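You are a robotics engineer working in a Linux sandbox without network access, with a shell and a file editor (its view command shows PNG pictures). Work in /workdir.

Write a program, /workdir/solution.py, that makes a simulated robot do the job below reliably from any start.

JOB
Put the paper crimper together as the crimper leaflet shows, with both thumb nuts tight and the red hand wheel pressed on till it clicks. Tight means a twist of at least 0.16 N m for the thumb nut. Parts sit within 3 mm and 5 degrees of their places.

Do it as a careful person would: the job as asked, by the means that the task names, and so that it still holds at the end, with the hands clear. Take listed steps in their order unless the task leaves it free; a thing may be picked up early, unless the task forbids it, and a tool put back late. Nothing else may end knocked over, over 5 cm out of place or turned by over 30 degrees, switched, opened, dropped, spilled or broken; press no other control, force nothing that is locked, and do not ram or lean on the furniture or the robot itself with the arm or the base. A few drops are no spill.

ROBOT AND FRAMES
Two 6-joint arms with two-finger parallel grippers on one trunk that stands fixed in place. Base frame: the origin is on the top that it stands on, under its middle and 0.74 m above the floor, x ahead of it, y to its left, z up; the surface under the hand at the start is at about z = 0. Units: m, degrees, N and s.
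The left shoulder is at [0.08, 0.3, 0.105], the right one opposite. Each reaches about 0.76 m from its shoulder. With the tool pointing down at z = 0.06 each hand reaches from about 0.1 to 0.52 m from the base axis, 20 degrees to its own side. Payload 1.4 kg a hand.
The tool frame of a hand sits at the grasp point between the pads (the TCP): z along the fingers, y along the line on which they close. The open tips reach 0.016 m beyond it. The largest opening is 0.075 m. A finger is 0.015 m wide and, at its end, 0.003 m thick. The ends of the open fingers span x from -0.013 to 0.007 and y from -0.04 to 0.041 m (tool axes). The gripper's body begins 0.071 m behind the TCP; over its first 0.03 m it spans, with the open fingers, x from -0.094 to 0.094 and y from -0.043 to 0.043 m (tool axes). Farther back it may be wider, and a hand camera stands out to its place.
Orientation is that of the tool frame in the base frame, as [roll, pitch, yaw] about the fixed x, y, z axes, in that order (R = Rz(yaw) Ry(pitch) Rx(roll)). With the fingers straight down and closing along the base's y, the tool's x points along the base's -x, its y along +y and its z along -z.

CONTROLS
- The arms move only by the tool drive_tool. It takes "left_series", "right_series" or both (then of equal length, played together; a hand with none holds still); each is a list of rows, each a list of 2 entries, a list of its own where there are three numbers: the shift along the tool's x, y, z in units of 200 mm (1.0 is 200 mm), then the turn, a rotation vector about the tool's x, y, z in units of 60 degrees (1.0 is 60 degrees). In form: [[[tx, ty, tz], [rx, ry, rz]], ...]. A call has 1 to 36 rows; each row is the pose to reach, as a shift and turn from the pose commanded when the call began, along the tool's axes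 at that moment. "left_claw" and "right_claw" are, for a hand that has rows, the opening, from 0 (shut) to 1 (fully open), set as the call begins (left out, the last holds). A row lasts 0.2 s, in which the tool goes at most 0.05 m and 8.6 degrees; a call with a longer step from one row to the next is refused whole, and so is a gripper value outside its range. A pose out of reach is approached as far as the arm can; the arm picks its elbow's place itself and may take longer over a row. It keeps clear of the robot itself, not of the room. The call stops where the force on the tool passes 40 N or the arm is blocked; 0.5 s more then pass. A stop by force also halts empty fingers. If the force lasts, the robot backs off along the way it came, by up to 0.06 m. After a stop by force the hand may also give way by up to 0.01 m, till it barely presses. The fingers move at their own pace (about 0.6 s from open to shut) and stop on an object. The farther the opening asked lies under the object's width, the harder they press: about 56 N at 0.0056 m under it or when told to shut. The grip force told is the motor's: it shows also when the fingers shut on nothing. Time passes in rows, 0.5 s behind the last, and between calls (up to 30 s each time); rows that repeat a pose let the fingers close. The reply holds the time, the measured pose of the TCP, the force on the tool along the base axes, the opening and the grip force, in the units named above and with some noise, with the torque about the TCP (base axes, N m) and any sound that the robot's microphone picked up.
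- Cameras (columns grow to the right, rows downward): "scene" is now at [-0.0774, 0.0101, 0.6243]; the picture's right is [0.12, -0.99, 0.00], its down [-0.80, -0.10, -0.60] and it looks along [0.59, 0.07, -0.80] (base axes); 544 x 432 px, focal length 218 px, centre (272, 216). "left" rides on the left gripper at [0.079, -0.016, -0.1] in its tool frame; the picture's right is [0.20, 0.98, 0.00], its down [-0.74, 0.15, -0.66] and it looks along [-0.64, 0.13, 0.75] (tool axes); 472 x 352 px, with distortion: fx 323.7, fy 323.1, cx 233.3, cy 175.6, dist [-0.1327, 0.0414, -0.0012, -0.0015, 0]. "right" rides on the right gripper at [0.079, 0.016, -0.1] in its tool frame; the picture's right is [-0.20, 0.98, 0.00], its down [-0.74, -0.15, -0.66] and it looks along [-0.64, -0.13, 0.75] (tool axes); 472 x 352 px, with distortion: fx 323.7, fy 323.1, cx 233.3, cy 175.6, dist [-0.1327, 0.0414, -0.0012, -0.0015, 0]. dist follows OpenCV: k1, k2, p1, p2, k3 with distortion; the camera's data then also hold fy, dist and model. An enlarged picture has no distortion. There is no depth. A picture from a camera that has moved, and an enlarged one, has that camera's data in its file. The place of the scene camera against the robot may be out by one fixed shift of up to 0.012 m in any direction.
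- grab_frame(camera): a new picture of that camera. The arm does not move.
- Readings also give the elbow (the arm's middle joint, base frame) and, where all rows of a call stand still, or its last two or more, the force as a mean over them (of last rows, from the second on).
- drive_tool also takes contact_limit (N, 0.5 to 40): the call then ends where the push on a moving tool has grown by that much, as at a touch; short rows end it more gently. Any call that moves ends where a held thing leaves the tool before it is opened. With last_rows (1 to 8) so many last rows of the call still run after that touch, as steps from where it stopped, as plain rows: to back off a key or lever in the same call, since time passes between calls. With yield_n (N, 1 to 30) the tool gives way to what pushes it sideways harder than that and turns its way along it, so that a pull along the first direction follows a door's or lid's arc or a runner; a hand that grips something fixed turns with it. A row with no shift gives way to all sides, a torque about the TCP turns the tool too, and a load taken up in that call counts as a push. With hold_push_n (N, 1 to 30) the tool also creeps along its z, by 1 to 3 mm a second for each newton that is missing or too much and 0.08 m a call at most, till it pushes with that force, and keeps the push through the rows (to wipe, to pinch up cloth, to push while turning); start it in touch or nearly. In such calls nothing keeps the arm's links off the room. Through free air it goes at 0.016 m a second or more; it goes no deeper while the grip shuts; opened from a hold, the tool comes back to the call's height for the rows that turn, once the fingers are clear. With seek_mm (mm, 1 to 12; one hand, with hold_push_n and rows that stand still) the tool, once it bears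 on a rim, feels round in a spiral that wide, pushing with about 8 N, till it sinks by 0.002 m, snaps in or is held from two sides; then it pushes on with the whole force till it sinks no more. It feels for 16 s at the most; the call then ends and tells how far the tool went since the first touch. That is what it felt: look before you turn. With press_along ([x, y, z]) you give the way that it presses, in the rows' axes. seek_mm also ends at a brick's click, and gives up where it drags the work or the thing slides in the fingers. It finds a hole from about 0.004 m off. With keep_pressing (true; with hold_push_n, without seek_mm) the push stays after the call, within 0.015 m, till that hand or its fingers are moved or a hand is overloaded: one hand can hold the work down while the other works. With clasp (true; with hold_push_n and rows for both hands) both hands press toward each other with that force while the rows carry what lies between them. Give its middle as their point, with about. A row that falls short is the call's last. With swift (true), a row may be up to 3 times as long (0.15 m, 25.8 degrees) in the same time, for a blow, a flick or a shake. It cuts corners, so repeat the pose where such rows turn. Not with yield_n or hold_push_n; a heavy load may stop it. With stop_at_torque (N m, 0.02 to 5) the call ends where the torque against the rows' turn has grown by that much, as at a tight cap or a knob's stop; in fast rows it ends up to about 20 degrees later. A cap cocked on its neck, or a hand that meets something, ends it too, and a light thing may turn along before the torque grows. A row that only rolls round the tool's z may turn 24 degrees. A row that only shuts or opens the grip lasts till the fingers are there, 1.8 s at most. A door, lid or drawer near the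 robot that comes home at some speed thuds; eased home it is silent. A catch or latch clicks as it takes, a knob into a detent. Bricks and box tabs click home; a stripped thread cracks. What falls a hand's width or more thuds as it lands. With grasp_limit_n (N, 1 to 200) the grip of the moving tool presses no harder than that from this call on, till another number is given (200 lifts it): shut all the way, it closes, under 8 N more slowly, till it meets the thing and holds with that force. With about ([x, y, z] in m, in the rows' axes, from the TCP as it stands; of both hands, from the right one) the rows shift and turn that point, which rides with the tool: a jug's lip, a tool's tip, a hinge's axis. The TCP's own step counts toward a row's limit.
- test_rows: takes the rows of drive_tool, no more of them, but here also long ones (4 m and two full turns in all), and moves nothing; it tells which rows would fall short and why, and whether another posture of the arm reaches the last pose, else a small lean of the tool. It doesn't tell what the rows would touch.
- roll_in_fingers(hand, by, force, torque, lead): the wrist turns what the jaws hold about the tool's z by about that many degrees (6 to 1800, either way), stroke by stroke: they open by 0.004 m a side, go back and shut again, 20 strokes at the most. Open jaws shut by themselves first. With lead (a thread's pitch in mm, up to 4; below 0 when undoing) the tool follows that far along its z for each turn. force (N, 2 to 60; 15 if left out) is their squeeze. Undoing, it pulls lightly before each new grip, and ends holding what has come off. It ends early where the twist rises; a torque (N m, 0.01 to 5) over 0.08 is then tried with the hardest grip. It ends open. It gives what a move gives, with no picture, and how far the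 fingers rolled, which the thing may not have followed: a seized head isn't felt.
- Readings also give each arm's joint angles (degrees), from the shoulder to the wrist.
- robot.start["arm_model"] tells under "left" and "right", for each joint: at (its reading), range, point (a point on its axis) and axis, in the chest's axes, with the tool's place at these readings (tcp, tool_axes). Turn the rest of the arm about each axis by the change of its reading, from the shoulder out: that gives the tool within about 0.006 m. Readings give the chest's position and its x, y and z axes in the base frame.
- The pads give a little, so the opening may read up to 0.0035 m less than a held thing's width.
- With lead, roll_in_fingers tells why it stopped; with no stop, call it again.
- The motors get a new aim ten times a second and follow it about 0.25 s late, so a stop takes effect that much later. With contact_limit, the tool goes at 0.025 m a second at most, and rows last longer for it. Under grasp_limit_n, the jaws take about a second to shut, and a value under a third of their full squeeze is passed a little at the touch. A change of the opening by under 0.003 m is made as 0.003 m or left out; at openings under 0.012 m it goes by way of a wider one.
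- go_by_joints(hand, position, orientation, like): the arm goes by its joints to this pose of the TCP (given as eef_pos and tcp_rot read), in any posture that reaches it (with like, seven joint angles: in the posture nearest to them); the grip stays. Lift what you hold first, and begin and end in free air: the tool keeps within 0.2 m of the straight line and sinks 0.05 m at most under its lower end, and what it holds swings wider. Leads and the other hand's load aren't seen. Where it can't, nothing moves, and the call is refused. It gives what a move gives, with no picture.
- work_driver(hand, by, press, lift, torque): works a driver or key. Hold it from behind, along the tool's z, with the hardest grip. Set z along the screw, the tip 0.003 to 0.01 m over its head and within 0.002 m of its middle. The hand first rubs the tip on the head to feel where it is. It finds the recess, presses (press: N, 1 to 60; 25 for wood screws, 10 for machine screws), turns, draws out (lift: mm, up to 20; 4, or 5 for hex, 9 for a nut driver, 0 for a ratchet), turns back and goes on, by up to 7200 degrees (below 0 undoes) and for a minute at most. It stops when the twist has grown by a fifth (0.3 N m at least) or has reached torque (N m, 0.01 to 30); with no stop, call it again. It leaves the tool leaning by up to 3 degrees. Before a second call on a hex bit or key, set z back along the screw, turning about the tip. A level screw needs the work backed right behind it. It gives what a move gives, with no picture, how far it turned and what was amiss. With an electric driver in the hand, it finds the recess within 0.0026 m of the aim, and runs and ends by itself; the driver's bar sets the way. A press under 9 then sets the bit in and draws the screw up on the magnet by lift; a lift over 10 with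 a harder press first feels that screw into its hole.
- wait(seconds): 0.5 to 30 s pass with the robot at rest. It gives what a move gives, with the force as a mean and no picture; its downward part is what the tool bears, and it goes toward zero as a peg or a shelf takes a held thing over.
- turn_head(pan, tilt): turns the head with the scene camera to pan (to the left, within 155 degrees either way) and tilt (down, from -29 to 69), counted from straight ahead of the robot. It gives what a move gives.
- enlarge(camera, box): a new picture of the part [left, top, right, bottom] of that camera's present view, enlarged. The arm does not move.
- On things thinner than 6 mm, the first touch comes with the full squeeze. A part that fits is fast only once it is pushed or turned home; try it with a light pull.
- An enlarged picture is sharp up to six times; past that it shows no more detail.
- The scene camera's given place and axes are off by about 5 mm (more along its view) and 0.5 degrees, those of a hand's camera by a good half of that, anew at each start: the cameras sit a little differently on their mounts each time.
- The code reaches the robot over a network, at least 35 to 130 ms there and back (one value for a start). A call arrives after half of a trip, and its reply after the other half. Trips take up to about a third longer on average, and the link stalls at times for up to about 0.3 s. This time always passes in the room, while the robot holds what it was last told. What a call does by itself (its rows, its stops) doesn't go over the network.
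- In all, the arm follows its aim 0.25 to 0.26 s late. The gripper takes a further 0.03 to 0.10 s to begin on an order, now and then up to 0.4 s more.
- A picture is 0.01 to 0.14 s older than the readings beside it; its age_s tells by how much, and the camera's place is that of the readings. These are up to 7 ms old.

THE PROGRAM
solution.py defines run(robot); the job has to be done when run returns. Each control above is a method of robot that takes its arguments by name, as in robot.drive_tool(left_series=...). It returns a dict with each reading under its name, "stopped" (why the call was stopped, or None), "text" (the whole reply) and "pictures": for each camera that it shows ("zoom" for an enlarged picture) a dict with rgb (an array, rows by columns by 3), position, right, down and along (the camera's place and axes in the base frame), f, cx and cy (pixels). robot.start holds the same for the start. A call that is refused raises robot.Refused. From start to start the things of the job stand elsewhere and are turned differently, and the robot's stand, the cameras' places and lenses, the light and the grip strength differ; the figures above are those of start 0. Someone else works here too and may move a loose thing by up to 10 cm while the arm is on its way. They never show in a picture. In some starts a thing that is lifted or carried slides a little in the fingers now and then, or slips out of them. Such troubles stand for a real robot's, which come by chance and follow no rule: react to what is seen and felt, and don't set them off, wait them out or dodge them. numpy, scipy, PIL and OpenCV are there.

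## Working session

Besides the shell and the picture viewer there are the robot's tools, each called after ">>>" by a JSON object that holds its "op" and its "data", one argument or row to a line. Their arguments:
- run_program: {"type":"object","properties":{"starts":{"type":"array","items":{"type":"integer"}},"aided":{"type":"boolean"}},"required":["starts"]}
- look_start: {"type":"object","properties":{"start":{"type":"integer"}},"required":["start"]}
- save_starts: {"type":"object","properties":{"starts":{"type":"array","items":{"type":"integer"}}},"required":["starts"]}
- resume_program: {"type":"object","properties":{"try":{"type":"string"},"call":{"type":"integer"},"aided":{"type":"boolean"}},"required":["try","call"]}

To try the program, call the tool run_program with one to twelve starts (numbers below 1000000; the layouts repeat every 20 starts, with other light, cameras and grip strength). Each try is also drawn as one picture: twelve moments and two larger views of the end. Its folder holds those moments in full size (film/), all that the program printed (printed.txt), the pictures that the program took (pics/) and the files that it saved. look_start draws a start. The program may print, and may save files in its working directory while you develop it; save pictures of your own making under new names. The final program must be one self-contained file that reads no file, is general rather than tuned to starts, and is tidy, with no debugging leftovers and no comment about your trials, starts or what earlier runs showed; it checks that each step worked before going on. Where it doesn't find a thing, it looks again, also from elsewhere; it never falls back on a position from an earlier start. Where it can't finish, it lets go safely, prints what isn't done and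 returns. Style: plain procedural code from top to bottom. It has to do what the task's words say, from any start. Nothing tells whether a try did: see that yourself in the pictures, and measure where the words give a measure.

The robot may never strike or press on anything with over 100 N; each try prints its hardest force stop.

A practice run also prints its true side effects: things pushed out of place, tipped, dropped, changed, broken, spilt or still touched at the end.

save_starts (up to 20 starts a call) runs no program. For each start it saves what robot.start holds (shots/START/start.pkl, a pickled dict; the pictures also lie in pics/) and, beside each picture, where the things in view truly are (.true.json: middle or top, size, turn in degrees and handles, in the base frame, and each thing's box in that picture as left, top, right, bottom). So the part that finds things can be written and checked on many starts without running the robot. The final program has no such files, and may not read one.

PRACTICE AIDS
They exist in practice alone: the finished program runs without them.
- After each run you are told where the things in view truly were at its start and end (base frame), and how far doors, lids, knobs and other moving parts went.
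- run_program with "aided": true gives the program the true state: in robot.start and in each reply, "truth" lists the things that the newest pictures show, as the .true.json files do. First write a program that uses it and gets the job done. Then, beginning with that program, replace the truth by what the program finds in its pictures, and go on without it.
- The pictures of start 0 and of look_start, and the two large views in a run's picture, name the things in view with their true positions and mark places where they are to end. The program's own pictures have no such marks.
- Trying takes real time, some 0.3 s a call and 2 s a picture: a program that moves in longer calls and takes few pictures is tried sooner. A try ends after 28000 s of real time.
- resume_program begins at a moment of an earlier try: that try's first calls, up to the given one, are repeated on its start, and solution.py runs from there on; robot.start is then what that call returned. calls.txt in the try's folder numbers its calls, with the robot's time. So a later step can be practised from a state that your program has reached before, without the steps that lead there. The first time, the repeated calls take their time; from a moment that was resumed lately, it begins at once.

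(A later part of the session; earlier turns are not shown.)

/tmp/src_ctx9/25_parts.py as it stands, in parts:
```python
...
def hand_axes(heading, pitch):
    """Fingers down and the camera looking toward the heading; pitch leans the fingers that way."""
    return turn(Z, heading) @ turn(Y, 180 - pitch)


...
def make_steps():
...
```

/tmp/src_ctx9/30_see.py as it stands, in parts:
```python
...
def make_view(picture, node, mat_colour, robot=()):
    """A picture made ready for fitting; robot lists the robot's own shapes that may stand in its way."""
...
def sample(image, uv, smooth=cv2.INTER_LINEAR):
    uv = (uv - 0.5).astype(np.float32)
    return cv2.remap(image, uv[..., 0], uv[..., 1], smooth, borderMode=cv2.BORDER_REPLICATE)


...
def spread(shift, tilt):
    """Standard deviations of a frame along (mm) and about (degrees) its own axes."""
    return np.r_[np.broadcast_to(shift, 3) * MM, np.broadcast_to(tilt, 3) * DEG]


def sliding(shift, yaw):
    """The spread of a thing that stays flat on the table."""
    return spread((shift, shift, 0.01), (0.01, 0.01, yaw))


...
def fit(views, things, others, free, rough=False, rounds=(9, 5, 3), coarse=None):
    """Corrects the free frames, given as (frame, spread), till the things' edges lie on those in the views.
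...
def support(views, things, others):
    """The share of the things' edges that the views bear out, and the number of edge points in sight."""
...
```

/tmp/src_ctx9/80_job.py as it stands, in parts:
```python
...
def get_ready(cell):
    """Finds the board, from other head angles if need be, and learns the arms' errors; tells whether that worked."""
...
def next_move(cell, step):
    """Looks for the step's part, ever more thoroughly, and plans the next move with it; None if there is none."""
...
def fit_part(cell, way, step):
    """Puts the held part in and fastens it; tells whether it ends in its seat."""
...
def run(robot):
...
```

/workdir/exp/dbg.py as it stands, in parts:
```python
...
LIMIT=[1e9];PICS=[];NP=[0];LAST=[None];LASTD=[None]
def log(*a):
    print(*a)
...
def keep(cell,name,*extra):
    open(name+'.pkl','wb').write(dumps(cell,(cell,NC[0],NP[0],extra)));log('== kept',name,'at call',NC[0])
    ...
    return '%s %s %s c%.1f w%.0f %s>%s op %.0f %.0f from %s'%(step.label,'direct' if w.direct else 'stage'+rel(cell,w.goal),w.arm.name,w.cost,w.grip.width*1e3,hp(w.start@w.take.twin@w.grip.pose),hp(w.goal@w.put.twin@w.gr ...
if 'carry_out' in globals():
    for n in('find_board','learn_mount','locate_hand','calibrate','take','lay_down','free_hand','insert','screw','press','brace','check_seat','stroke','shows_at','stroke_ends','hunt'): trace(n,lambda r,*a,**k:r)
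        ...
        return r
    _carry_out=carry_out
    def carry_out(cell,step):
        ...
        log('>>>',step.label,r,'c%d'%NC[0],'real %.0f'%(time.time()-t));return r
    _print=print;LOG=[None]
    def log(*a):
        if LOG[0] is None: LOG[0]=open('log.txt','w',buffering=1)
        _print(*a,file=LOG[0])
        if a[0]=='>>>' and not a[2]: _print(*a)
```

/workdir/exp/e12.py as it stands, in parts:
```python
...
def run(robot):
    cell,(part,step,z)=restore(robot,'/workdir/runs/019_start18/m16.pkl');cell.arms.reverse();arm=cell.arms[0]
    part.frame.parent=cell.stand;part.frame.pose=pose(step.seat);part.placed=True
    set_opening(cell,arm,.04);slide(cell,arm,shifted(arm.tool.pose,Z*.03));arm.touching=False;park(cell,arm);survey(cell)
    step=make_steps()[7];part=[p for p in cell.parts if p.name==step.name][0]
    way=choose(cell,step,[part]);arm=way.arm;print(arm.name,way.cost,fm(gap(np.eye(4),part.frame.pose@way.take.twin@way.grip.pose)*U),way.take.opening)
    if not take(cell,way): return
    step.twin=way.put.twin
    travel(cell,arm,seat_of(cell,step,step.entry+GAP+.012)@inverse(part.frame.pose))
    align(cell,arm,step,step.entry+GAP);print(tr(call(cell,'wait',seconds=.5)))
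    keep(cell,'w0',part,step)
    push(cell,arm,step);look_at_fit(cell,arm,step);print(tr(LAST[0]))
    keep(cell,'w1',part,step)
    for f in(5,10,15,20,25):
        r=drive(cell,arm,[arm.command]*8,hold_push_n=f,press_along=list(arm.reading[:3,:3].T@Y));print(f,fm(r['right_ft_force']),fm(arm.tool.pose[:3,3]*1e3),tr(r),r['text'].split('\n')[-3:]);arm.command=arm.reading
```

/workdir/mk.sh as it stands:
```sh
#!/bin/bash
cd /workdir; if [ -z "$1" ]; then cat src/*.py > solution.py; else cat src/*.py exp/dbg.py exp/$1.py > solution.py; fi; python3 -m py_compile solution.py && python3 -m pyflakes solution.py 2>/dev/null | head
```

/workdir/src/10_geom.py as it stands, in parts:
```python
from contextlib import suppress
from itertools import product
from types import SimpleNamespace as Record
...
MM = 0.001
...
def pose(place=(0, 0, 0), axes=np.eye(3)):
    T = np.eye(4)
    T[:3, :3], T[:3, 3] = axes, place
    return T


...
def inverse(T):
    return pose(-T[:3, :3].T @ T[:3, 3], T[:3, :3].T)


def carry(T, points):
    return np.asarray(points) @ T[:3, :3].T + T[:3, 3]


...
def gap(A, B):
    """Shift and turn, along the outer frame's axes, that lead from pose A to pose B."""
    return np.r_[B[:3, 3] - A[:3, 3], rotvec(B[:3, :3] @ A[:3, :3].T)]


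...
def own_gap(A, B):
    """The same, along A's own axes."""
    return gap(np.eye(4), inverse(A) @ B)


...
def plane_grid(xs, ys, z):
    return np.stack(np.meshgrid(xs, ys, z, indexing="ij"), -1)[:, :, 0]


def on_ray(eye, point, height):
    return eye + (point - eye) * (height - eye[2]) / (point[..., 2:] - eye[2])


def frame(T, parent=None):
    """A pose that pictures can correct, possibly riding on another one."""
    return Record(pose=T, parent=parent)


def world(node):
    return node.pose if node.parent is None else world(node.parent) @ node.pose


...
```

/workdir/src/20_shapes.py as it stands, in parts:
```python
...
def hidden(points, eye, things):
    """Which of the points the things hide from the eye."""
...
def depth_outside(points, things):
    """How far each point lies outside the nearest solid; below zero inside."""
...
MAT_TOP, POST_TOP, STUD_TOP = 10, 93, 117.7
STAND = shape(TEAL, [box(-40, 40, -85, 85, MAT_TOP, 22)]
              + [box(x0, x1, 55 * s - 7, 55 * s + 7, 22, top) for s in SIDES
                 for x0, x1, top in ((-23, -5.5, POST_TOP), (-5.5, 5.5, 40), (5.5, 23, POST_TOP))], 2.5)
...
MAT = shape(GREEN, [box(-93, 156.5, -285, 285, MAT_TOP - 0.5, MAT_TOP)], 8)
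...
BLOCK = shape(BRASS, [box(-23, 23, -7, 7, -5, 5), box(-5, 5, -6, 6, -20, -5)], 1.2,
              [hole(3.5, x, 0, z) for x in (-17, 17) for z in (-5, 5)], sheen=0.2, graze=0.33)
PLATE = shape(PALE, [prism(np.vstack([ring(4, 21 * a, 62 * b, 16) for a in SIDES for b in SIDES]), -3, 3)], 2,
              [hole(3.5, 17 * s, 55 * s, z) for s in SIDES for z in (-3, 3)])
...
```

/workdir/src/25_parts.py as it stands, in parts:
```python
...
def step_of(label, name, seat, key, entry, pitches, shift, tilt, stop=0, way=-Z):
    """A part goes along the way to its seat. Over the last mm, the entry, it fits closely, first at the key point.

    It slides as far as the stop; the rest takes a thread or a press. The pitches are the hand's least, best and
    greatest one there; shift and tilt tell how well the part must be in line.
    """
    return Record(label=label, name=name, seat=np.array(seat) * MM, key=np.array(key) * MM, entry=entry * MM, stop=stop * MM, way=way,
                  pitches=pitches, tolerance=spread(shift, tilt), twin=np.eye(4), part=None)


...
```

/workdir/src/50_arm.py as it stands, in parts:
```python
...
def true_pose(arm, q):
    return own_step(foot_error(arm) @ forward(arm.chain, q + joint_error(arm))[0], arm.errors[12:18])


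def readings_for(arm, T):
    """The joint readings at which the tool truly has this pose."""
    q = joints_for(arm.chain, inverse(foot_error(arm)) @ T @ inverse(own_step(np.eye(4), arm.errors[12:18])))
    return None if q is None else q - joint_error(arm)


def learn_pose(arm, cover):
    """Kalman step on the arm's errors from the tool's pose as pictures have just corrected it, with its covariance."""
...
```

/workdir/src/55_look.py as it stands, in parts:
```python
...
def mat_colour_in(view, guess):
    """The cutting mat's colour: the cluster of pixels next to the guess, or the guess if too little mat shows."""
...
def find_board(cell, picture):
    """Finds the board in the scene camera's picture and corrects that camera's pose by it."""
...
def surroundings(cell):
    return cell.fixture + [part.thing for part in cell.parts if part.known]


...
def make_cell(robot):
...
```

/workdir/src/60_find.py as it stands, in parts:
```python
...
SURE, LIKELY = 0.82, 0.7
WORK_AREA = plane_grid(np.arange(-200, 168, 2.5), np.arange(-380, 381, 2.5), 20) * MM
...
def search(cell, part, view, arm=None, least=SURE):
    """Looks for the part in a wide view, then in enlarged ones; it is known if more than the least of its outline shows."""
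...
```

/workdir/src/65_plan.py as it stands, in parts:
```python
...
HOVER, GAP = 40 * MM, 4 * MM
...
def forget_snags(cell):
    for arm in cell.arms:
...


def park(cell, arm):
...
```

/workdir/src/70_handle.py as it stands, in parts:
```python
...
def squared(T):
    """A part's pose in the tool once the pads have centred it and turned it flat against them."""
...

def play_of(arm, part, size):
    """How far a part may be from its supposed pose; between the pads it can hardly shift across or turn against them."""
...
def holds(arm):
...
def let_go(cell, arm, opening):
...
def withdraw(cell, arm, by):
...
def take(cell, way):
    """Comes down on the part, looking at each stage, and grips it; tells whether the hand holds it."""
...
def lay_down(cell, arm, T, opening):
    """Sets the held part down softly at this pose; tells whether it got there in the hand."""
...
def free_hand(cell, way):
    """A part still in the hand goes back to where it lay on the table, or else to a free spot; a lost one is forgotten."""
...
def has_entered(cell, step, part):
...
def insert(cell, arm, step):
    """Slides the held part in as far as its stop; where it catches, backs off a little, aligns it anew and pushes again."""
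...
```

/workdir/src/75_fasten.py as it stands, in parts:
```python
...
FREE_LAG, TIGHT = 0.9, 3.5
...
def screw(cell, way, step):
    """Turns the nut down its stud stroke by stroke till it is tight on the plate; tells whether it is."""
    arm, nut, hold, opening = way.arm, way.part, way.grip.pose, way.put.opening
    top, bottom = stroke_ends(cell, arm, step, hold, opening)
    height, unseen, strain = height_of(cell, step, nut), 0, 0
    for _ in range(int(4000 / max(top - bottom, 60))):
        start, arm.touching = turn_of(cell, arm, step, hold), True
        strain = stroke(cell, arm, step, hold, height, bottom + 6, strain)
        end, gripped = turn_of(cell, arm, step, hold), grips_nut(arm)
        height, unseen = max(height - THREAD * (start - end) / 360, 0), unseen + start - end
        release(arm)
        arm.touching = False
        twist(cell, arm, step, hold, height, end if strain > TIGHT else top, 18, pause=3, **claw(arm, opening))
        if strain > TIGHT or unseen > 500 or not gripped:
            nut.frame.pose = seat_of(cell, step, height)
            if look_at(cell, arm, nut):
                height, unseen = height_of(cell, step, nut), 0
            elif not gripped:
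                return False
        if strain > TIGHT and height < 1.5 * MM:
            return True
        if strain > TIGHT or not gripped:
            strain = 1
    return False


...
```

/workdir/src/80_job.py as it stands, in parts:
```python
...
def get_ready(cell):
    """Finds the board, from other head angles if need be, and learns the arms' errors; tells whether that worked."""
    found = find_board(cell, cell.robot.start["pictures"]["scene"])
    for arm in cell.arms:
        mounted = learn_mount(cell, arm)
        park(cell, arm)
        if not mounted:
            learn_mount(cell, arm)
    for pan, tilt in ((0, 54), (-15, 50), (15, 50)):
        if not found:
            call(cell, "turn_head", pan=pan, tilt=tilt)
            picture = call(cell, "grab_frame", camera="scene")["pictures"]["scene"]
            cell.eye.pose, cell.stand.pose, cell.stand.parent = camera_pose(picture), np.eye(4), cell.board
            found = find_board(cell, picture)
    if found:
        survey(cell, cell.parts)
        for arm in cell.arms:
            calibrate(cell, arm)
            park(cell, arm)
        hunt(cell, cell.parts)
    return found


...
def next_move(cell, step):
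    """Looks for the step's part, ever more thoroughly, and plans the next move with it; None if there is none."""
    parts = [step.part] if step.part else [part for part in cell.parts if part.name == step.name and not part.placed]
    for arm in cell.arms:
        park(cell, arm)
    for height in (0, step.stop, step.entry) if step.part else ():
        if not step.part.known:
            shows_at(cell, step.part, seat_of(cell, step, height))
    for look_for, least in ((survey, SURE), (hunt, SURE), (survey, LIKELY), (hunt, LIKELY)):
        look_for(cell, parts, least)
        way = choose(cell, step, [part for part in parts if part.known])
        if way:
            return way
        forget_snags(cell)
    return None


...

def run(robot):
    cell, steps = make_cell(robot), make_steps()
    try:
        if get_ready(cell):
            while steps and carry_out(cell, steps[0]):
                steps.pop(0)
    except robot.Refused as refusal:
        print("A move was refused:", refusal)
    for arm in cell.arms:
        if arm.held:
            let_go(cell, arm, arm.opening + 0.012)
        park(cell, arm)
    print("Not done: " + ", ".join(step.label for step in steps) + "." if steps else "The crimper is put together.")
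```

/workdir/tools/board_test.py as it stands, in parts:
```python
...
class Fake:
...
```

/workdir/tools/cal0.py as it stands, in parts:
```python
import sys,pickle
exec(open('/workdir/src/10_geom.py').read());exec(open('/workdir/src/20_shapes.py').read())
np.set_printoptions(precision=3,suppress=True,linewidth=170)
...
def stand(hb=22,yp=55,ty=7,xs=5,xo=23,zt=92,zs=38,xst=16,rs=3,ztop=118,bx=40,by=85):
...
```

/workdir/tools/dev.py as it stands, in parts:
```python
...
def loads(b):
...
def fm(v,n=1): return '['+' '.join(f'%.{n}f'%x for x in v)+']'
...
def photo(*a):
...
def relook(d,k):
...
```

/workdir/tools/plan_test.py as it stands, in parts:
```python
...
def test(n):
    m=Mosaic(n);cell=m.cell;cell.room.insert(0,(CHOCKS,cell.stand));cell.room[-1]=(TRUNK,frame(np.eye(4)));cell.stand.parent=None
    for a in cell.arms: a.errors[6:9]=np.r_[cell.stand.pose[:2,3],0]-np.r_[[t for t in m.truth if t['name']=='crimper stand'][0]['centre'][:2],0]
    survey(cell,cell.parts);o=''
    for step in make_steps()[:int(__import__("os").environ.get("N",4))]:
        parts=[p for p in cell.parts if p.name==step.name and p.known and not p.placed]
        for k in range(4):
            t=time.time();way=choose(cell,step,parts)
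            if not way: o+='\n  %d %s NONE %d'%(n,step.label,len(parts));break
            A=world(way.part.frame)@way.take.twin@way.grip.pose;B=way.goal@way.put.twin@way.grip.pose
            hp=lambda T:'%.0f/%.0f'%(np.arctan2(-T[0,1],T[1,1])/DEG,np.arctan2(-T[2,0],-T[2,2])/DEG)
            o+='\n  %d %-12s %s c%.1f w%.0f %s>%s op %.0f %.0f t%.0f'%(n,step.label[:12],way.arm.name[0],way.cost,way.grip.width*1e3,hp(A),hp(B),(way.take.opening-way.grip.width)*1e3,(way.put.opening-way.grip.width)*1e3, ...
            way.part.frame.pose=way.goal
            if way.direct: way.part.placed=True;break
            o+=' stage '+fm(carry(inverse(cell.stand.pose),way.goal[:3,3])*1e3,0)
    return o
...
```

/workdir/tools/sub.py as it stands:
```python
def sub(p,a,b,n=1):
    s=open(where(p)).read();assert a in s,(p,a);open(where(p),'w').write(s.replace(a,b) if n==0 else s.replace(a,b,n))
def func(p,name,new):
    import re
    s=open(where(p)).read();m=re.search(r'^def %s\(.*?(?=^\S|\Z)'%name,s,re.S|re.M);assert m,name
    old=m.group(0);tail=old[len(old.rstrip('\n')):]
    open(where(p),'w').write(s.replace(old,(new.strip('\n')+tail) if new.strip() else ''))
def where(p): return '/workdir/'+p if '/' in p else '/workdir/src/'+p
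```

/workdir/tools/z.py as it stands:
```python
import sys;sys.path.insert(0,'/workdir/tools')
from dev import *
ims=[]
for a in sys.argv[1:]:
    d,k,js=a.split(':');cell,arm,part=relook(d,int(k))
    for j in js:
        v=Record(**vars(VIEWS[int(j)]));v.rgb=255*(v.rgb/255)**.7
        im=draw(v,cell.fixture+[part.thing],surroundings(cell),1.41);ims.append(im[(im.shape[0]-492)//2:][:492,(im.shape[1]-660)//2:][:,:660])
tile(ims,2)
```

```bash
cd /workdir && export OMP_NUM_THREADS=1 OPENBLAS_NUM_THREADS=1; cat > /tmp/t.py <<'EOF'
import sys;sys.path.insert(0,'/workdir/tools')
from board_test import *
import dev
def test(n):
    r=Fake(n);cell=make_cell(r);find_board(cell,r.start['pictures']['scene']);o='%3d'%n
    for arm in cell.arms:
        view=make_view(r.start['pictures'][arm.name],arm.camera,cell.mat_colour,arm.things[:-1])
        uv, camera = plane_grid(*[np.arange(10, size, 20) for size in view.size], 0).reshape(-1, 3)[:, :2], world(view.frame)
        rays = carry(camera, np.c_[(uv - view.centre) / view.f, np.ones(len(uv))])
        points = on_ray(camera[:3, 3], rays, (MAT_TOP + 1) * MM)
        bare = (rays[:, 2] < camera[2, 3]) & (depth_outside(points, [(MAT, cell.board)]) < 2 * MM)
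        bare &= ~hidden(points, camera[:3, 3], surroundings(cell) + view.robot)
        g=np.median(sample(view.chroma, uv[None, bare])[0], axis=0)
        a=mat_colour_in(view,cell.mat_colour);b=mat_colour_in(view,g)
        o+=' | %.2f geo-scene %s old-new %s'%(bare.mean(),fm(g-cell.mat_colour,2),fm(a-b,2))
        if np.abs(a-b)[:2].max()>0.02: o+=' <<<'
    return o
if __name__=='__main__':
    from multiprocessing import Pool
    out=Pool(2).map(test,sorted(int(d) for d in os.listdir('/workdir/shots')))
    print('\n'.join(out[:4]+[o for o in out if '<<<' in o]))
EOF
python3 /tmp/t.py
```

```text
  0 | 0.09 geo-scene [-0.09 0.07 -0.15] old-new [0.10 -0.08 0.14] <<< | 0.22 geo-scene [-0.08 0.03 0.09] old-new [0.09 -0.03 -0.06] <<<
  1 | 0.16 geo-scene [-0.01 -0.03 -0.20] old-new [0.00 0.00 0.00] | 0.16 geo-scene [-0.02 -0.00 0.12] old-new [0.00 0.00 0.00]
  2 | 0.07 geo-scene [-0.00 0.02 -0.41] old-new [0.00 0.00 0.00] | 0.19 geo-scene [-0.00 -0.00 0.16] old-new [0.00 0.00 0.00]
  3 | 0.11 geo-scene [0.01 0.00 -0.08] old-new [0.00 0.00 0.00] | 0.15 geo-scene [0.01 -0.01 -0.00] old-new [0.00 0.00 0.00]
  0 | 0.09 geo-scene [-0.09 0.07 -0.15] old-new [0.10 -0.08 0.14] <<< | 0.22 geo-scene [-0.08 0.03 0.09] old-new [0.09 -0.03 -0.06] <<<
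  5 | 0.03 geo-scene [-0.01 0.05 -0.26] old-new [0.01 -0.05 0.26] <<< | 0.27 geo-scene [0.06 -0.01 0.01] old-new [0.00 0.00 0.00]
 10 | 0.01 geo-scene [-0.02 0.07 -0.37] old-new [0.02 -0.07 0.37] <<< | 0.31 geo-scene [-0.04 0.02 0.08] old-new [0.00 0.00 0.00]
105 | 0.03 geo-scene [-0.01 0.03 -0.25] old-new [0.01 -0.03 0.25] <<< | 0.27 geo-scene [-0.01 0.02 0.06] old-new [0.00 0.00 0.00]
110 | 0.01 geo-scene [-0.02 0.06 -0.30] old-new [0.02 -0.06 0.30] <<< | 0.28 geo-scene [-0.00 0.01 0.04] old-new [0.00 0.00 0.00]
113 | 0.08 geo-scene [-0.07 0.02 0.22] old-new [0.07 -0.03 -0.16] <<< | 0.09 geo-scene [-0.00 -0.01 0.06] old-new [0.00 0.00 0.00]
114 | 0.17 geo-scene [0.03 0.00 0.12] old-new [0.00 0.00 0.00] | 0.14 geo-scene [0.09 -0.05 0.13] old-new [-0.08 0.05 -0.09] <<<
115 | 0.14 geo-scene [0.10 -0.05 -0.18] old-new [-0.09 0.05 0.11] <<< | 0.17 geo-scene [0.06 -0.04 0.21] old-new [0.00 0.00 0.00]
125 | 0.03 geo-scene [-0.10 0.07 -0.24] old-new [0.10 -0.07 0.24] <<< | 0.27 geo-scene [0.03 -0.01 -0.04] old-new [0.00 0.00 0.00]
126 | 0.13 geo-scene [0.10 -0.05 -0.14] old-new [-0.09 0.05 0.13] <<< | 0.16 geo-scene [0.07 -0.07 0.01] old-new [0.00 0.00 0.00]
130 | 0.03 geo-scene [0.11 -0.01 -0.31] old-new [-0.11 0.01 0.31] <<< | 0.26 geo-scene [-0.02 0.00 0.07] old-new [0.00 0.00 0.00]
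```

```bash
cd /workdir && export OMP_NUM_THREADS=1 OPENBLAS_NUM_THREADS=1; cat > /tmp/ed.py <<'EOF'
exec(open('/workdir/tools/sub.py').read())
L='55_look.py'
sub(L,'''    bare = (rays[:, 2] < camera[2, 3]) & (depth_outside(points, [(MAT, cell.board)]) < 2 * MM)
    bare &= ~hidden(points, camera[:3, 3], surroundings(cell) + view.robot)
    return np.median(sample(view.chroma, uv[None, bare])[0], axis=0) if bare.mean() > 0.3 else guess''',
'''    colours = sample(view.chroma, uv[None])[0]
    bare = (rays[:, 2] < camera[2, 3]) & (depth_outside(points, [(MAT, cell.board)]) < 2 * MM)
    bare &= ~hidden(points, camera[:3, 3], surroundings(cell) + view.robot) & (np.abs(colours - cell.mat_colour)[:, 0] < 0.16)
    return np.median(colours[bare], axis=0) if bare.mean() > 0.06 else guess''')
EOF
python3 /tmp/ed.py; python3 tools/z.py 034_start26:56:012
```

```text
start26 56 bridg ok 0.93/154 0.93/154 0.85/251 0.76/300 dT [-0.2 0.1 0.4 0.1 -0.1 -0.1] dP [-0.6 -0.1 -0.8 0.3 -7.4 0.2] at [-0.6 -0.1 106.2 0.3 -7.4 0.1]
```

View /workdir/runs/034_start26/L056.jpg

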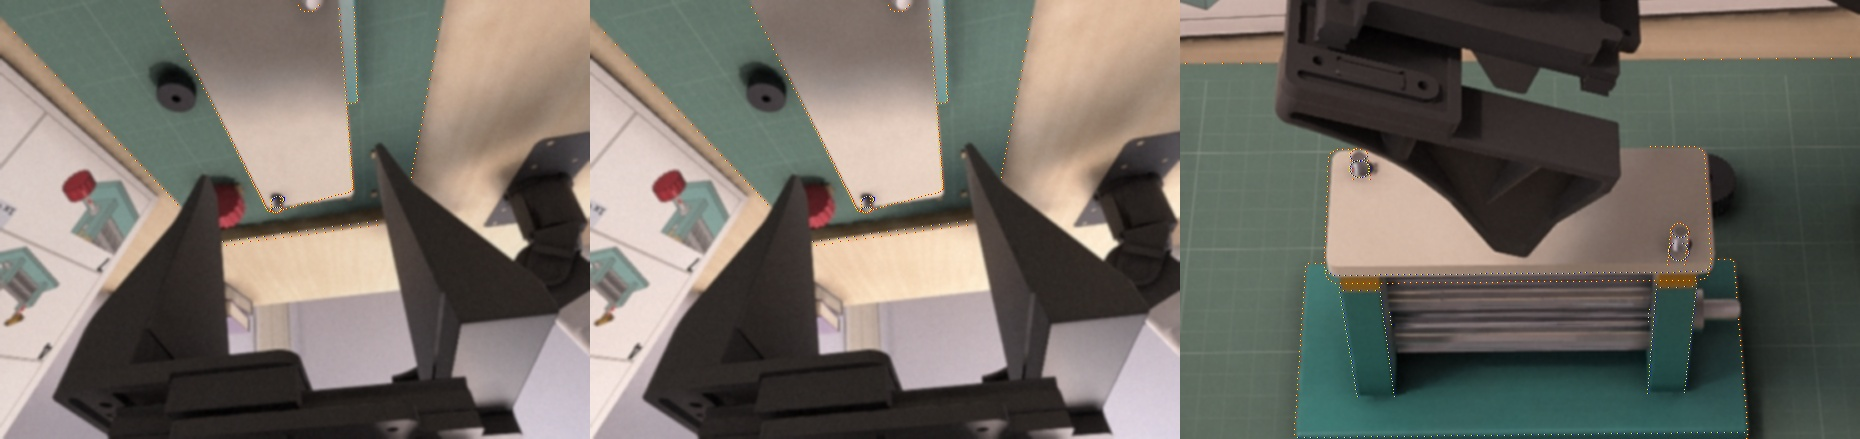

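```bash
cd /workdir && export OMP_NUM_THREADS=1 OPENBLAS_NUM_THREADS=1; cat > /tmp/ed.py <<'EOF'
exec(open('/workdir/tools/sub.py').read())
func('70_handle.py','look','''def explain(cell, arm, part, views, manner):
    """Fits the hand, the part and the stand to a look's views: the part at first "tied", or "free", or all "far" off.

    Returns how well the views bear the result out, zero if too little, and the covariance.
    """
    size, others, things = 2.5 if manner == "far" else 1, surroundings(cell), cell.fixture + [part.thing]
    hand, own = (arm.tool, size * spread(2.5, 0.7)), (part.frame, play_of(arm, part, size))
    free = [hand, own, (cell.stand, sliding(0.3, 0.2))]
    if manner == "far":
        fit(views[:1], cell.fixture if arm.held is part else things, others, [hand], rough=True)
        fit(views[::2], [part.thing], others, [own], rough=True)
    if manner == "tied":
        fit(views, things, others, [hand], rounds=(14, 9), coarse=views[::2])
        cover = fit(views, things, others, free, rounds=(5, 3))
    else:
        cover = fit(views, things, others, free, rounds=(14, 9, 5, 3), coarse=views[::2])
    (share, count), (fixed_share, fixed_count) = (support(views[:2], group, others) for group in ([part.thing], cell.fixture))
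    enough = share > 0.65 and count > 30 and (fixed_share > 0.5 or fixed_count < 80)
    return enough * (support(views, [part.thing], others)[0] + 0.5 * support(views, cell.fixture, others)[0]), cover


def look(cell, arm, part, points):
    """Fits the hand and the part to pictures from the hand's and the scene camera; tells whether they bear it out."""
    views, held = [photo(cell, arm), photo(cell, arm, points), photo(cell, None, points)], arm.held is part
    before = true_pose(arm, arm.q), part.frame.pose, cell.stand.pose
    best = (0, None, before)
    for manner, lead in (("free", 0), ("tied", 0.015), ("far", 0)):
        if manner != "far" or not best[0]:
            arm.tool.pose, part.frame.pose, cell.stand.pose = before[0], squared(before[1]) if held else before[1], before[2]
            score, cover = explain(cell, arm, part, views, manner)
            if score > best[0] + lead:
                best = (score, cover, (arm.tool.pose, part.frame.pose, cell.stand.pose))
    score, cover, (arm.tool.pose, part.frame.pose, cell.stand.pose) = best
    if score:
        learn_pose(arm, cover)
        if not held:
            part.frame.pose = true_pose(arm, arm.q) @ inverse(arm.tool.pose) @ part.frame.pose
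        arm.tool.pose = true_pose(arm, arm.q)
    return score > 0
''')
EOF
python3 /tmp/ed.py; cat > /tmp/t.py <<'EOF'
import sys;sys.path.insert(0,'/workdir/tools')
from dev import *
import dev,io,contextlib
_e=dev.explain;R=[]
def e(cell,arm,part,views,manner):
    r=_e(cell,arm,part,views,manner);R.append((manner,r[0],inverse(cell.stand.pose)@world(part.frame),part));return r
dev.explain=e
def test(a):
    d,k=a;del R[:];t=time.process_time()
    with contextlib.redirect_stdout(io.StringIO()):
        try: relook(d,k)
        except Exception as x: return '%s %d ERR %s'%(d,k,x)
    g=own_gap(R[0][2],R[1][2])*U;g[3:]*=1-R[0][3].round_about
    if np.abs(g[:3]).max()>0.7 or np.abs(g[3:]).max()>1.5 or len(R)>2: return '%s %d %s %s diff %s free at %s t%.1f'%(d[-7:],k,R[0][3].name[:6],fm([r[1] for r in R],3),fm(g),fm(gap(np.eye(4),R[0][2])*U),time.process_time()-t)
    return None
if __name__=='__main__':
    from multiprocessing import Pool
    jobs=[(d,int(f[-7:-4])) for d in sys.argv[1:] for f in sorted(glob.glob(f'/workdir/runs/{d}/L*.pkl'))]
    out=Pool(2).map(test,jobs);print(len(jobs));print('\n'.join(o for o in out if o))
EOF
timeout 570 python3 /tmp/t.py 034_start26 034_start34
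```

```text
226
start26 2 drivin [1.373 1.327] diff [-0.5 -0.1 0.9 1.3 -0.0 0.3] free at [-40.0 200.3 22.8 -0.3 0.0 -0.3] t0.7
start26 9 idler  [1.412 1.375] diff [-0.2 -0.4 0.9 -0.3 -0.0 -0.1] free at [22.1 196.0 23.4 0.8 -0.0 0.1] t0.7
start26 56 bridge [1.326 1.412] diff [1.0 -0.0 1.1 -0.4 7.3 -0.0] free at [-1.2 -0.8 106.3 0.4 -7.6 -0.0] t0.6
start26 58 bridge [1.400 1.265] diff [-0.2 -0.1 -2.4 0.3 -7.0 0.1] free at [-0.2 -0.9 107.4 0.1 -0.7 -0.1] t0.7
start26 61 bridge [1.321 1.409] diff [1.1 -0.0 0.9 -0.5 7.2 -0.0] free at [-1.2 -0.5 106.4 0.4 -7.5 0.1] t0.6
start26 63 bridge [1.404 1.262] diff [-0.3 0.1 -2.2 0.2 -7.0 0.0] free at [-0.1 -0.6 107.3 0.1 -0.5 -0.1] t1.0
start26 77 thumb  [0.000 0.000 1.128] diff [0.4 0.1 -0.3 0.2 -0.1 -0.0] free at [16.5 54.6 117.9 -0.2 -0.1 75.0] t1.3
start26 80 thumb  [0.000 0.000 0.000] diff [-0.0 -0.0 0.0 -0.0 0.0 0.0] free at [87.7 -124.2 16.8 0.5 0.1 2.2] t1.1
start26 81 thumb  [0.000 0.000 0.000] diff [0.0 -0.0 -0.1 0.0 0.0 -0.0] free at [87.9 -124.3 16.5 0.2 0.1 2.2] t0.8
start26 94 thumb  [0.000 0.000 1.333] diff [0.0 -0.2 -0.4 0.2 -0.2 -0.0] free at [-17.5 -54.8 121.4 0.2 0.2 60.1] t1.1
start26 95 thumb  [0.000 0.000 1.319] diff [0.0 -0.2 -0.5 0.3 -0.0 0.0] free at [-17.5 -54.8 120.0 0.1 0.3 60.0] t1.2
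start26 99 hand w [1.441 1.430] diff [0.6 -1.3 -0.1 1.0 -0.0 0.8] free at [94.9 214.4 18.2 -90.0 -10.4 9.5] t0.4
start26 103 hand w [1.393 1.388] diff [0.3 0.9 0.1 0.0 0.0 -0.1] free at [80.1 133.3 42.6 -10.8 10.9 -87.3] t0.7
start26 105 hand w [1.431 1.313] diff [0.4 4.2 4.3 -0.4 0.0 0.1] free at [76.0 131.2 27.9 -6.1 3.0 -89.1] t0.4
start26 108 hand w [1.429 1.420] diff [-0.3 -0.3 -1.1 0.4 0.0 -0.1] free at [76.4 133.7 28.8 -5.8 -3.5 -87.8] t0.7
start26 116 hand w [0.000 0.000 1.225] diff [-0.2 0.0 -0.1 0.0 -0.0 -0.0] free at [-0.1 -78.4 45.8 -0.0 -0.2 0.1] t1.5
start26 117 hand w [1.418 1.439] diff [-0.6 1.5 -1.0 -0.6 0.0 0.1] free at [76.1 132.9 58.8 -4.8 1.1 -89.1] t0.6
start26 127 hand w [0.000 0.000 0.000] diff [0.0 -0.1 0.1 -0.0 -0.0 0.0] free at [-0.1 -99.0 46.7 -1.8 -26.1 -0.2] t1.3
start26 131 hand w [1.397 1.084] diff [1.3 0.6 0.3 -0.1 -0.0 -1.4] free at [74.1 133.8 28.5 8.3 7.5 -87.2] t0.5
start26 133 hand w [1.428 1.417] diff [0.0 -0.3 -1.1 0.6 -0.0 -0.1] free at [76.3 134.1 29.2 7.6 8.8 -87.3] t0.4
start26 138 hand w [0.000 0.000 0.000] diff [0.0 0.0 0.0 -0.0 -0.0 0.0] free at [-0.5 -77.3 46.2 -0.2 -157.8 -0.6] t1.6
start26 139 hand w [1.389 1.377] diff [0.5 0.3 -0.7 -0.1 0.0 -0.8] free at [0.2 -77.1 44.9 -0.9 -158.0 0.0] t0.6
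start34 4 drivin [1.214 1.155] diff [-0.3 0.1 1.1 1.0 -0.0 0.4] free at [-2.7 0.6 112.5 2.0 1.3 0.0] t0.9
start34 13 idler  [1.419 1.366] diff [-0.2 -0.4 0.9 -0.3 0.0 -0.1] free at [22.3 196.0 23.3 0.6 -0.0 0.1] t0.9
start34 36 pressu [1.376 1.342] diff [1.4 8.3 -1.5 -3.7 0.3 1.6] free at [-124.5 9.5 -2.1 64.2 -83.6 -80.2] t0.5
start34 81 hand w [1.239 1.229] diff [-1.0 -0.1 0.5 -0.5 -0.0 1.1] free at [97.7 185.3 29.7 -0.8 5.9 -2.3] t0.5
```

```bash
cd /workdir && export OMP_NUM_THREADS=1 OPENBLAS_NUM_THREADS=1; ls runs/034_start34/pics | wc -l; ls runs/034_start34/pics | sed -n '1,6p;100,104p'; ls runs/034_start34/pics | tail -3; grep '== kept' runs/034_start34/log.txt; sed -n '195,200p' runs/034_start34/calls.txt; du -sh runs; df -h /workdir | tail -1; ls runs/*/s7.pkl
```

```text
616
000_left.json
000_left.png
000_right.json
000_right.png
000_scene.json
000_scene.png
115_zoom.png
116_zoom.json
116_zoom.png
124_zoom.json
124_zoom.png
743_zoom.png
744_zoom.json
744_zoom.png
== kept s0 at call 42
== kept s1 at call 125
== kept s2 at call 175
== kept s3 at call 275
== kept s4 at call 363
== kept s5 at call 419
== kept s6 at call 513
== kept s7 at call 621
195 234.3 s test_rows
196 234.4 s test_rows
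197 234.8 s test_rows
198 239.9 s drive_tool
199 240.0 s enlarge
200 240.0 s enlarge
3.8G	runs
/dev/vda        252G  5.3G   76G   7% /
runs/032_start1/s7.pkl
runs/032_start12/s7.pkl
runs/034_start26/s7.pkl
runs/034_start34/s7.pkl
```

```bash
cd /workdir && export OMP_NUM_THREADS=1 OPENBLAS_NUM_THREADS=1; cat runs/034_start34/pics/116_zoom.json | head -c 700; cat > tools/review_test.py <<'EOF'
import sys;sys.path.insert(0,'/workdir/tools')
from dev import *
import os
def pic(f):
    j=json.load(open(f[:-4]+'.json'));p={k:(np.array(v) if isinstance(v,list) else v) for k,v in j.items()};p['rgb']=cv2.imread(f)[:,:,::-1];return p
class Files:
    def __init__(s,d,call):
        L=[l.split() for l in open(f'/workdir/runs/{d}/calls.txt')];en=[int(l[0]) for l in L if l[-1]=='enlarge']
        fs=sorted(glob.glob(f'/workdir/runs/{d}/pics/*_zoom.png'),key=lambda f:int(os.path.basename(f).split('_')[0]))
        s.n=(len(en),len(fs));s.f=[f for c,f in zip(en,fs) if c>call]
    def enlarge(s,**k): return {'pictures':{'zoom':pic(s.f.pop(0))}}
if __name__=='__main__':
  for d in sys.argv[1:]:
    for f in sorted(glob.glob(f'/workdir/runs/{d}/s[1-7].pkl')):
        cell,nc,_,_=loads(open(f,'rb').read());cell.robot=Files(d,nc)
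        for a in cell.arms:
            a.q=readings_for(a,pose((0.28,0.42*a.side,0.15),hand_axes(25*a.side,15)));a.tool.pose=true_pose(a,a.q)
        wide,close=photo(cell),photo(cell)
        fit([wide, close], cell.fixture, surroundings(cell), [(cell.board, sliding(1, 0.3)), (cell.stand, sliding(2, 1.5))])
        print(d,f[-6:-4],cell.robot.n,'f%.0f'%close.f,' '.join('%s %.2f/%d'%(p.name[:5],*support([close],[p.thing],surroundings(cell))) for p in cell.parts if p.placed))
EOF
python3 tools/review_test.py 034_start34 034_start26 032_start1 032_start12
```

```text
{"position": [-0.0828, -0.0042, 0.6179], "right": [-0.0551, -0.9985, 0.0], "down": [-0.8458, 0.0467, -0.5314], "along": [0.5306, -0.0293, -0.8471], "f": 1641.8, "cx": 290.0, "cy": 342.0, "age_s": 0.033}034_start34 s1 (305, 305) f1636 drivi 0.98/161
034_start34 s2 (305, 305) f1636 drivi 0.97/98 idler 0.99/126
034_start34 s3 (305, 305) f1642 drivi 0.98/98 idler 0.98/126 press 0.98/167
034_start34 s4 (305, 305) f1636 drivi 0.98/98 idler 0.98/125 press 0.98/167 press 1.00/168
034_start34 s5 (305, 305) f1642 drivi 0.98/98 idler 0.98/61 bridg 1.00/302 press 0.20/167 press 0.18/168
034_start34 s6 (305, 305) f1636 drivi 0.97/99 idler 0.97/61 bridg 0.99/265 press 0.24/122 press 0.18/168 thumb 0.98/110
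034_start34 s7 (305, 305) f1636 drivi 0.98/99 idler 0.97/61 bridg 0.94/230 press 0.24/122 press 0.27/88 thumb 0.99/110 thumb 1.00/110
034_start26 s1 (563, 563) f1502 drivi 0.98/154
034_start26 s2 (563, 563) f1502 drivi 0.97/98 idler 0.97/126
034_start26 s3 (563, 563) f1502 drivi 0.98/98 idler 0.97/126 press 0.98/165
034_start26 s4 (563, 563) f1502 drivi 0.98/98 idler 0.95/119 press 0.97/165 press 0.97/170
034_start26 s5 (563, 563) f1502 drivi 0.98/98 idler 0.96/61 bridg 0.99/303 press 0.20/165 press 0.22/170
034_start26 s6 (563, 563) f1502 drivi 0.89/98 idler 0.98/58 bridg 0.37/263 press 0.43/120 press 0.92/169 thumb 0.96/109
034_start26 s7 (563, 563) f1502 drivi 0.91/98 idler 0.98/58 bridg 0.42/213 press 0.45/120 press 0.89/86 thumb 0.97/109 thumb 1.00/109
032_start1 s1 (449, 449) f1233 drivi 0.98/149
032_start1 s2 (449, 449) f1233 drivi 0.98/92 idler 0.99/118
032_start1 s3 (449, 449) f1233 drivi 0.97/92 idler 0.99/111 press 0.98/165
032_start1 s4 (449, 449) f1233 drivi 0.98/92 idler 0.99/110 press 0.99/171 press 0.98/165
032_start1 s5 (449, 449) f1233 drivi 0.98/92 idler 0.99/54 bridg 0.99/302 press 0.20/168 press 0.22/165
032_start1 s6 (449, 449) f1233 drivi 0.98/92 idler 0.99/54 bridg 0.97/264 press 0.20/168 press 0.26/120 thumb 1.00/110
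032_start1 s7 (449, 449) f1233 drivi 0.98/92 idler 0.99/54 bridg 0.94/220 press 0.27/85 press 0.25/120 thumb 0.99/109 thumb 1.00/110
032_start12 s1 (444, 444) f1296 drivi 0.98/153
032_start12 s2 (444, 444) f1296 drivi 0.98/98 idler 0.91/126
032_start12 s3 (444, 444) f1296 drivi 0.98/98 idler 0.92/126 press 0.98/164
032_start12 s4 (444, 444) f1296 drivi 0.98/98 idler 0.93/126 press 0.99/164 press 0.99/168
032_start12 s5 (444, 444) f1296 drivi 0.97/98 idler 0.86/59 bridg 1.00/302 press 0.22/164 press 0.23/151
032_start12 s6 (444, 444) f1296 drivi 0.97/98 idler 0.95/57 bridg 0.99/264 press 0.27/119 press 0.22/151 thumb 0.98/110
032_start12 s7 (444, 444) f1296 drivi 0.98/98 idler 0.96/56 bridg 0.95/219 press 0.21/119 press 0.38/68 thumb 0.97/110 thumb 1.00/110
```

```bash
cd /workdir && export OMP_NUM_THREADS=1 OPENBLAS_NUM_THREADS=1; cat > /tmp/ed.py <<'EOF'
exec(open('/workdir/tools/sub.py').read())
func('60_find.py','survey','''def overview(cell):
    return photo(cell, None, carry(cell.board.pose, WORK_AREA.reshape(-1, 3)))


def survey(cell):
    """Brings the poses of the stand and the loose parts up to date; returns a close view of the stand."""
    wide = overview(cell)
    for shift, yaw in ((10, 5), (45, 10), (20, 15)):
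        if support([wide], cell.fixture[:1], surroundings(cell))[0] < 0.6:
            fit([wide], cell.fixture[:1], [], [(cell.stand, sliding(shift, yaw))], rough=True)
    close = photo(cell, None, carry(cell.stand.pose, STAND.corners * 1.2))
    fit([wide, close], cell.fixture, surroundings(cell), [(cell.board, sliding(1, 0.3)), (cell.stand, sliding(2, 1.5))])
    for part in cell.parts:
        if part.known and not part.placed:
            before, (share, count) = part.frame.pose, support([wide], [part.thing], surroundings(cell))
            if share < 0.6 and count > 15 and not search(cell, part, wide):
                part.frame.pose, part.known = before, True
    return close


def scan(cell, parts, least=SURE):
    """Searches the scene camera's view for those of the parts that are missing."""
    missing = [part for part in parts if not part.known]
    wide = missing and overview(cell)
    for part in missing:
        search(cell, part, wide, None, least)
''')
J='80_job.py'
sub(J,'        survey(cell, cell.parts)\n','        survey(cell)\n        scan(cell, cell.parts)\n')
sub(J,'''    for arm in cell.arms:
        park(cell, arm)
    for height in''','''    for height in''')
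sub(J,'((survey, SURE), (hunt, SURE), (survey, LIKELY), (hunt, LIKELY))','((scan, SURE), (hunt, SURE), (scan, LIKELY), (hunt, LIKELY))')
func(J,'carry_out','''def attempt(cell, step):
    """Makes one move with the step's part, to its seat or to a handier pose; tells whether there was one to make."""
    way = next_move(cell, step)
    if way is None:
        return False
    arm, part = way.arm, way.part
    if take(cell, way):
        if not has_entered(cell, step, part):
            withdraw(cell, arm, HOVER * Z)
        if holds(arm) and not way.direct:
            lay_down(cell, arm, way.goal @ way.put.twin, way.put.opening)
        elif holds(arm) and fit_part(cell, way, step):
            part.frame.pose, part.frame.parent = inverse(cell.stand.pose) @ part.frame.pose, cell.stand
            part.placed, cell.clicked = True, False
            forget_snags(cell)
    free_hand(cell, way)
    return True


def is_done(step):
    return step.part is not None and step.part.placed


def review(cell, steps, view):
    """Counts either of the last two steps as undone if its part, in plain view and not yet fastened, has left its seat."""
    begun = [step for step in steps if step.part]
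    covered = any(step.part.form is PLATE for step in begun)
    for step in list(filter(is_done, steps))[-2:] if all(step.part.known for step in begun) else ():
        part = step.part
        share, count = support([view], [part.thing], surroundings(cell))
        if share < 0.55 and count > 40 and not step.stop and not (covered and part.form is BLOCK):
            part.frame.pose, part.frame.parent = world(part.frame), None
            part.placed = part.known = False


def assemble(cell, steps):
    """Works through the leaflet, beginning a step anew where its part is missed, lost, won't go in or leaves its seat."""
    while True:
        for arm in cell.arms:
            park(cell, arm)
        review(cell, steps, survey(cell))
        if all(map(is_done, steps)):
            return
        step, *later = dropwhile(is_done, steps)
        step.tries += 1
        buried = any(is_done(other) and other.name != step.name for other in later)
        if buried or step.tries > 24 or not attempt(cell, step):
            return
''')
func(J,'run','''def run(robot):
    cell, steps = make_cell(robot), make_steps()
    try:
        if get_ready(cell):
            assemble(cell, steps)
    except robot.Refused as refusal:
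        print("A move was refused:", refusal)
    for arm in cell.arms:
        if arm.held:
            let_go(cell, arm, arm.opening + 0.012)
        park(cell, arm)
    undone = [step.label for step in steps if not is_done(step)]
    print("Not done: " + ", ".join(undone) + "." if undone else "The crimper is put together.")
''')
sub('10_geom.py','from itertools import product','from itertools import dropwhile, product')
sub('25_parts.py','twin=np.eye(4), part=None)','twin=np.eye(4), part=None, tries=0)')
sub('75_fasten.py','''        if strain > TIGHT and height < 1.5 * MM:
            return True''','''        if strain > TIGHT and height < 1.5 * MM:
            return height > -3 * MM''')
D='exp/dbg.py'
sub(D,"if 'carry_out' in globals():","if 'attempt' in globals():")
s=open(D).read();i=s.index("    _carry_out=carry_out");j=s.index("    _print=print")
open(D,'w').write(s[:i]+'''    _attempt=attempt;STEPS=[None];T0=[0];UPTO=[8]
    def attempt(cell,step):
        k=[s.label for s in make_steps()].index(step.label)
        if k>=UPTO[0]: return False
        if step.tries==1: keep(cell,'s%d'%k,STEPS[0]);T0[0]=time.time();LIMIT[0]=NC[0]+600
        elif step.tries<6: keep(cell,'s%d_%d'%(k,step.tries),STEPS[0])
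        r=_attempt(cell,step)
        if not r or is_done(step): log('>>>',step.label,r,'c%d'%NC[0],'real %.0f'%(time.time()-T0[0]))
        return r
    _review=review
    def review(cell,steps,view):
        STEPS[0]=steps;d=[s for s in steps if is_done(s)][-2:]
        t=' '.join('%s %.2f/%d'%(s.name[:5],*support([view],[s.part.thing],surroundings(cell))) for s in d)
        _review(cell,steps,view);log('> review',t,all(map(is_done,d)),'stand',fm(gap(cell.board.pose,cell.stand.pose)*U))
'''+s[j:])
sub('tools/plan_test.py','survey(cell,cell.parts)','survey(cell);scan(cell,cell.parts)')
sub('tools/find_test.py','survey(cell,cell.parts)','survey(cell);scan(cell,cell.parts)')
EOF
python3 /tmp/ed.py; sed -i 's/survey(cell,cell.parts)/survey(cell);scan(cell,cell.parts)/' tools/drop_test.py; ./mk.sh e0
```

```text
(no output)
```

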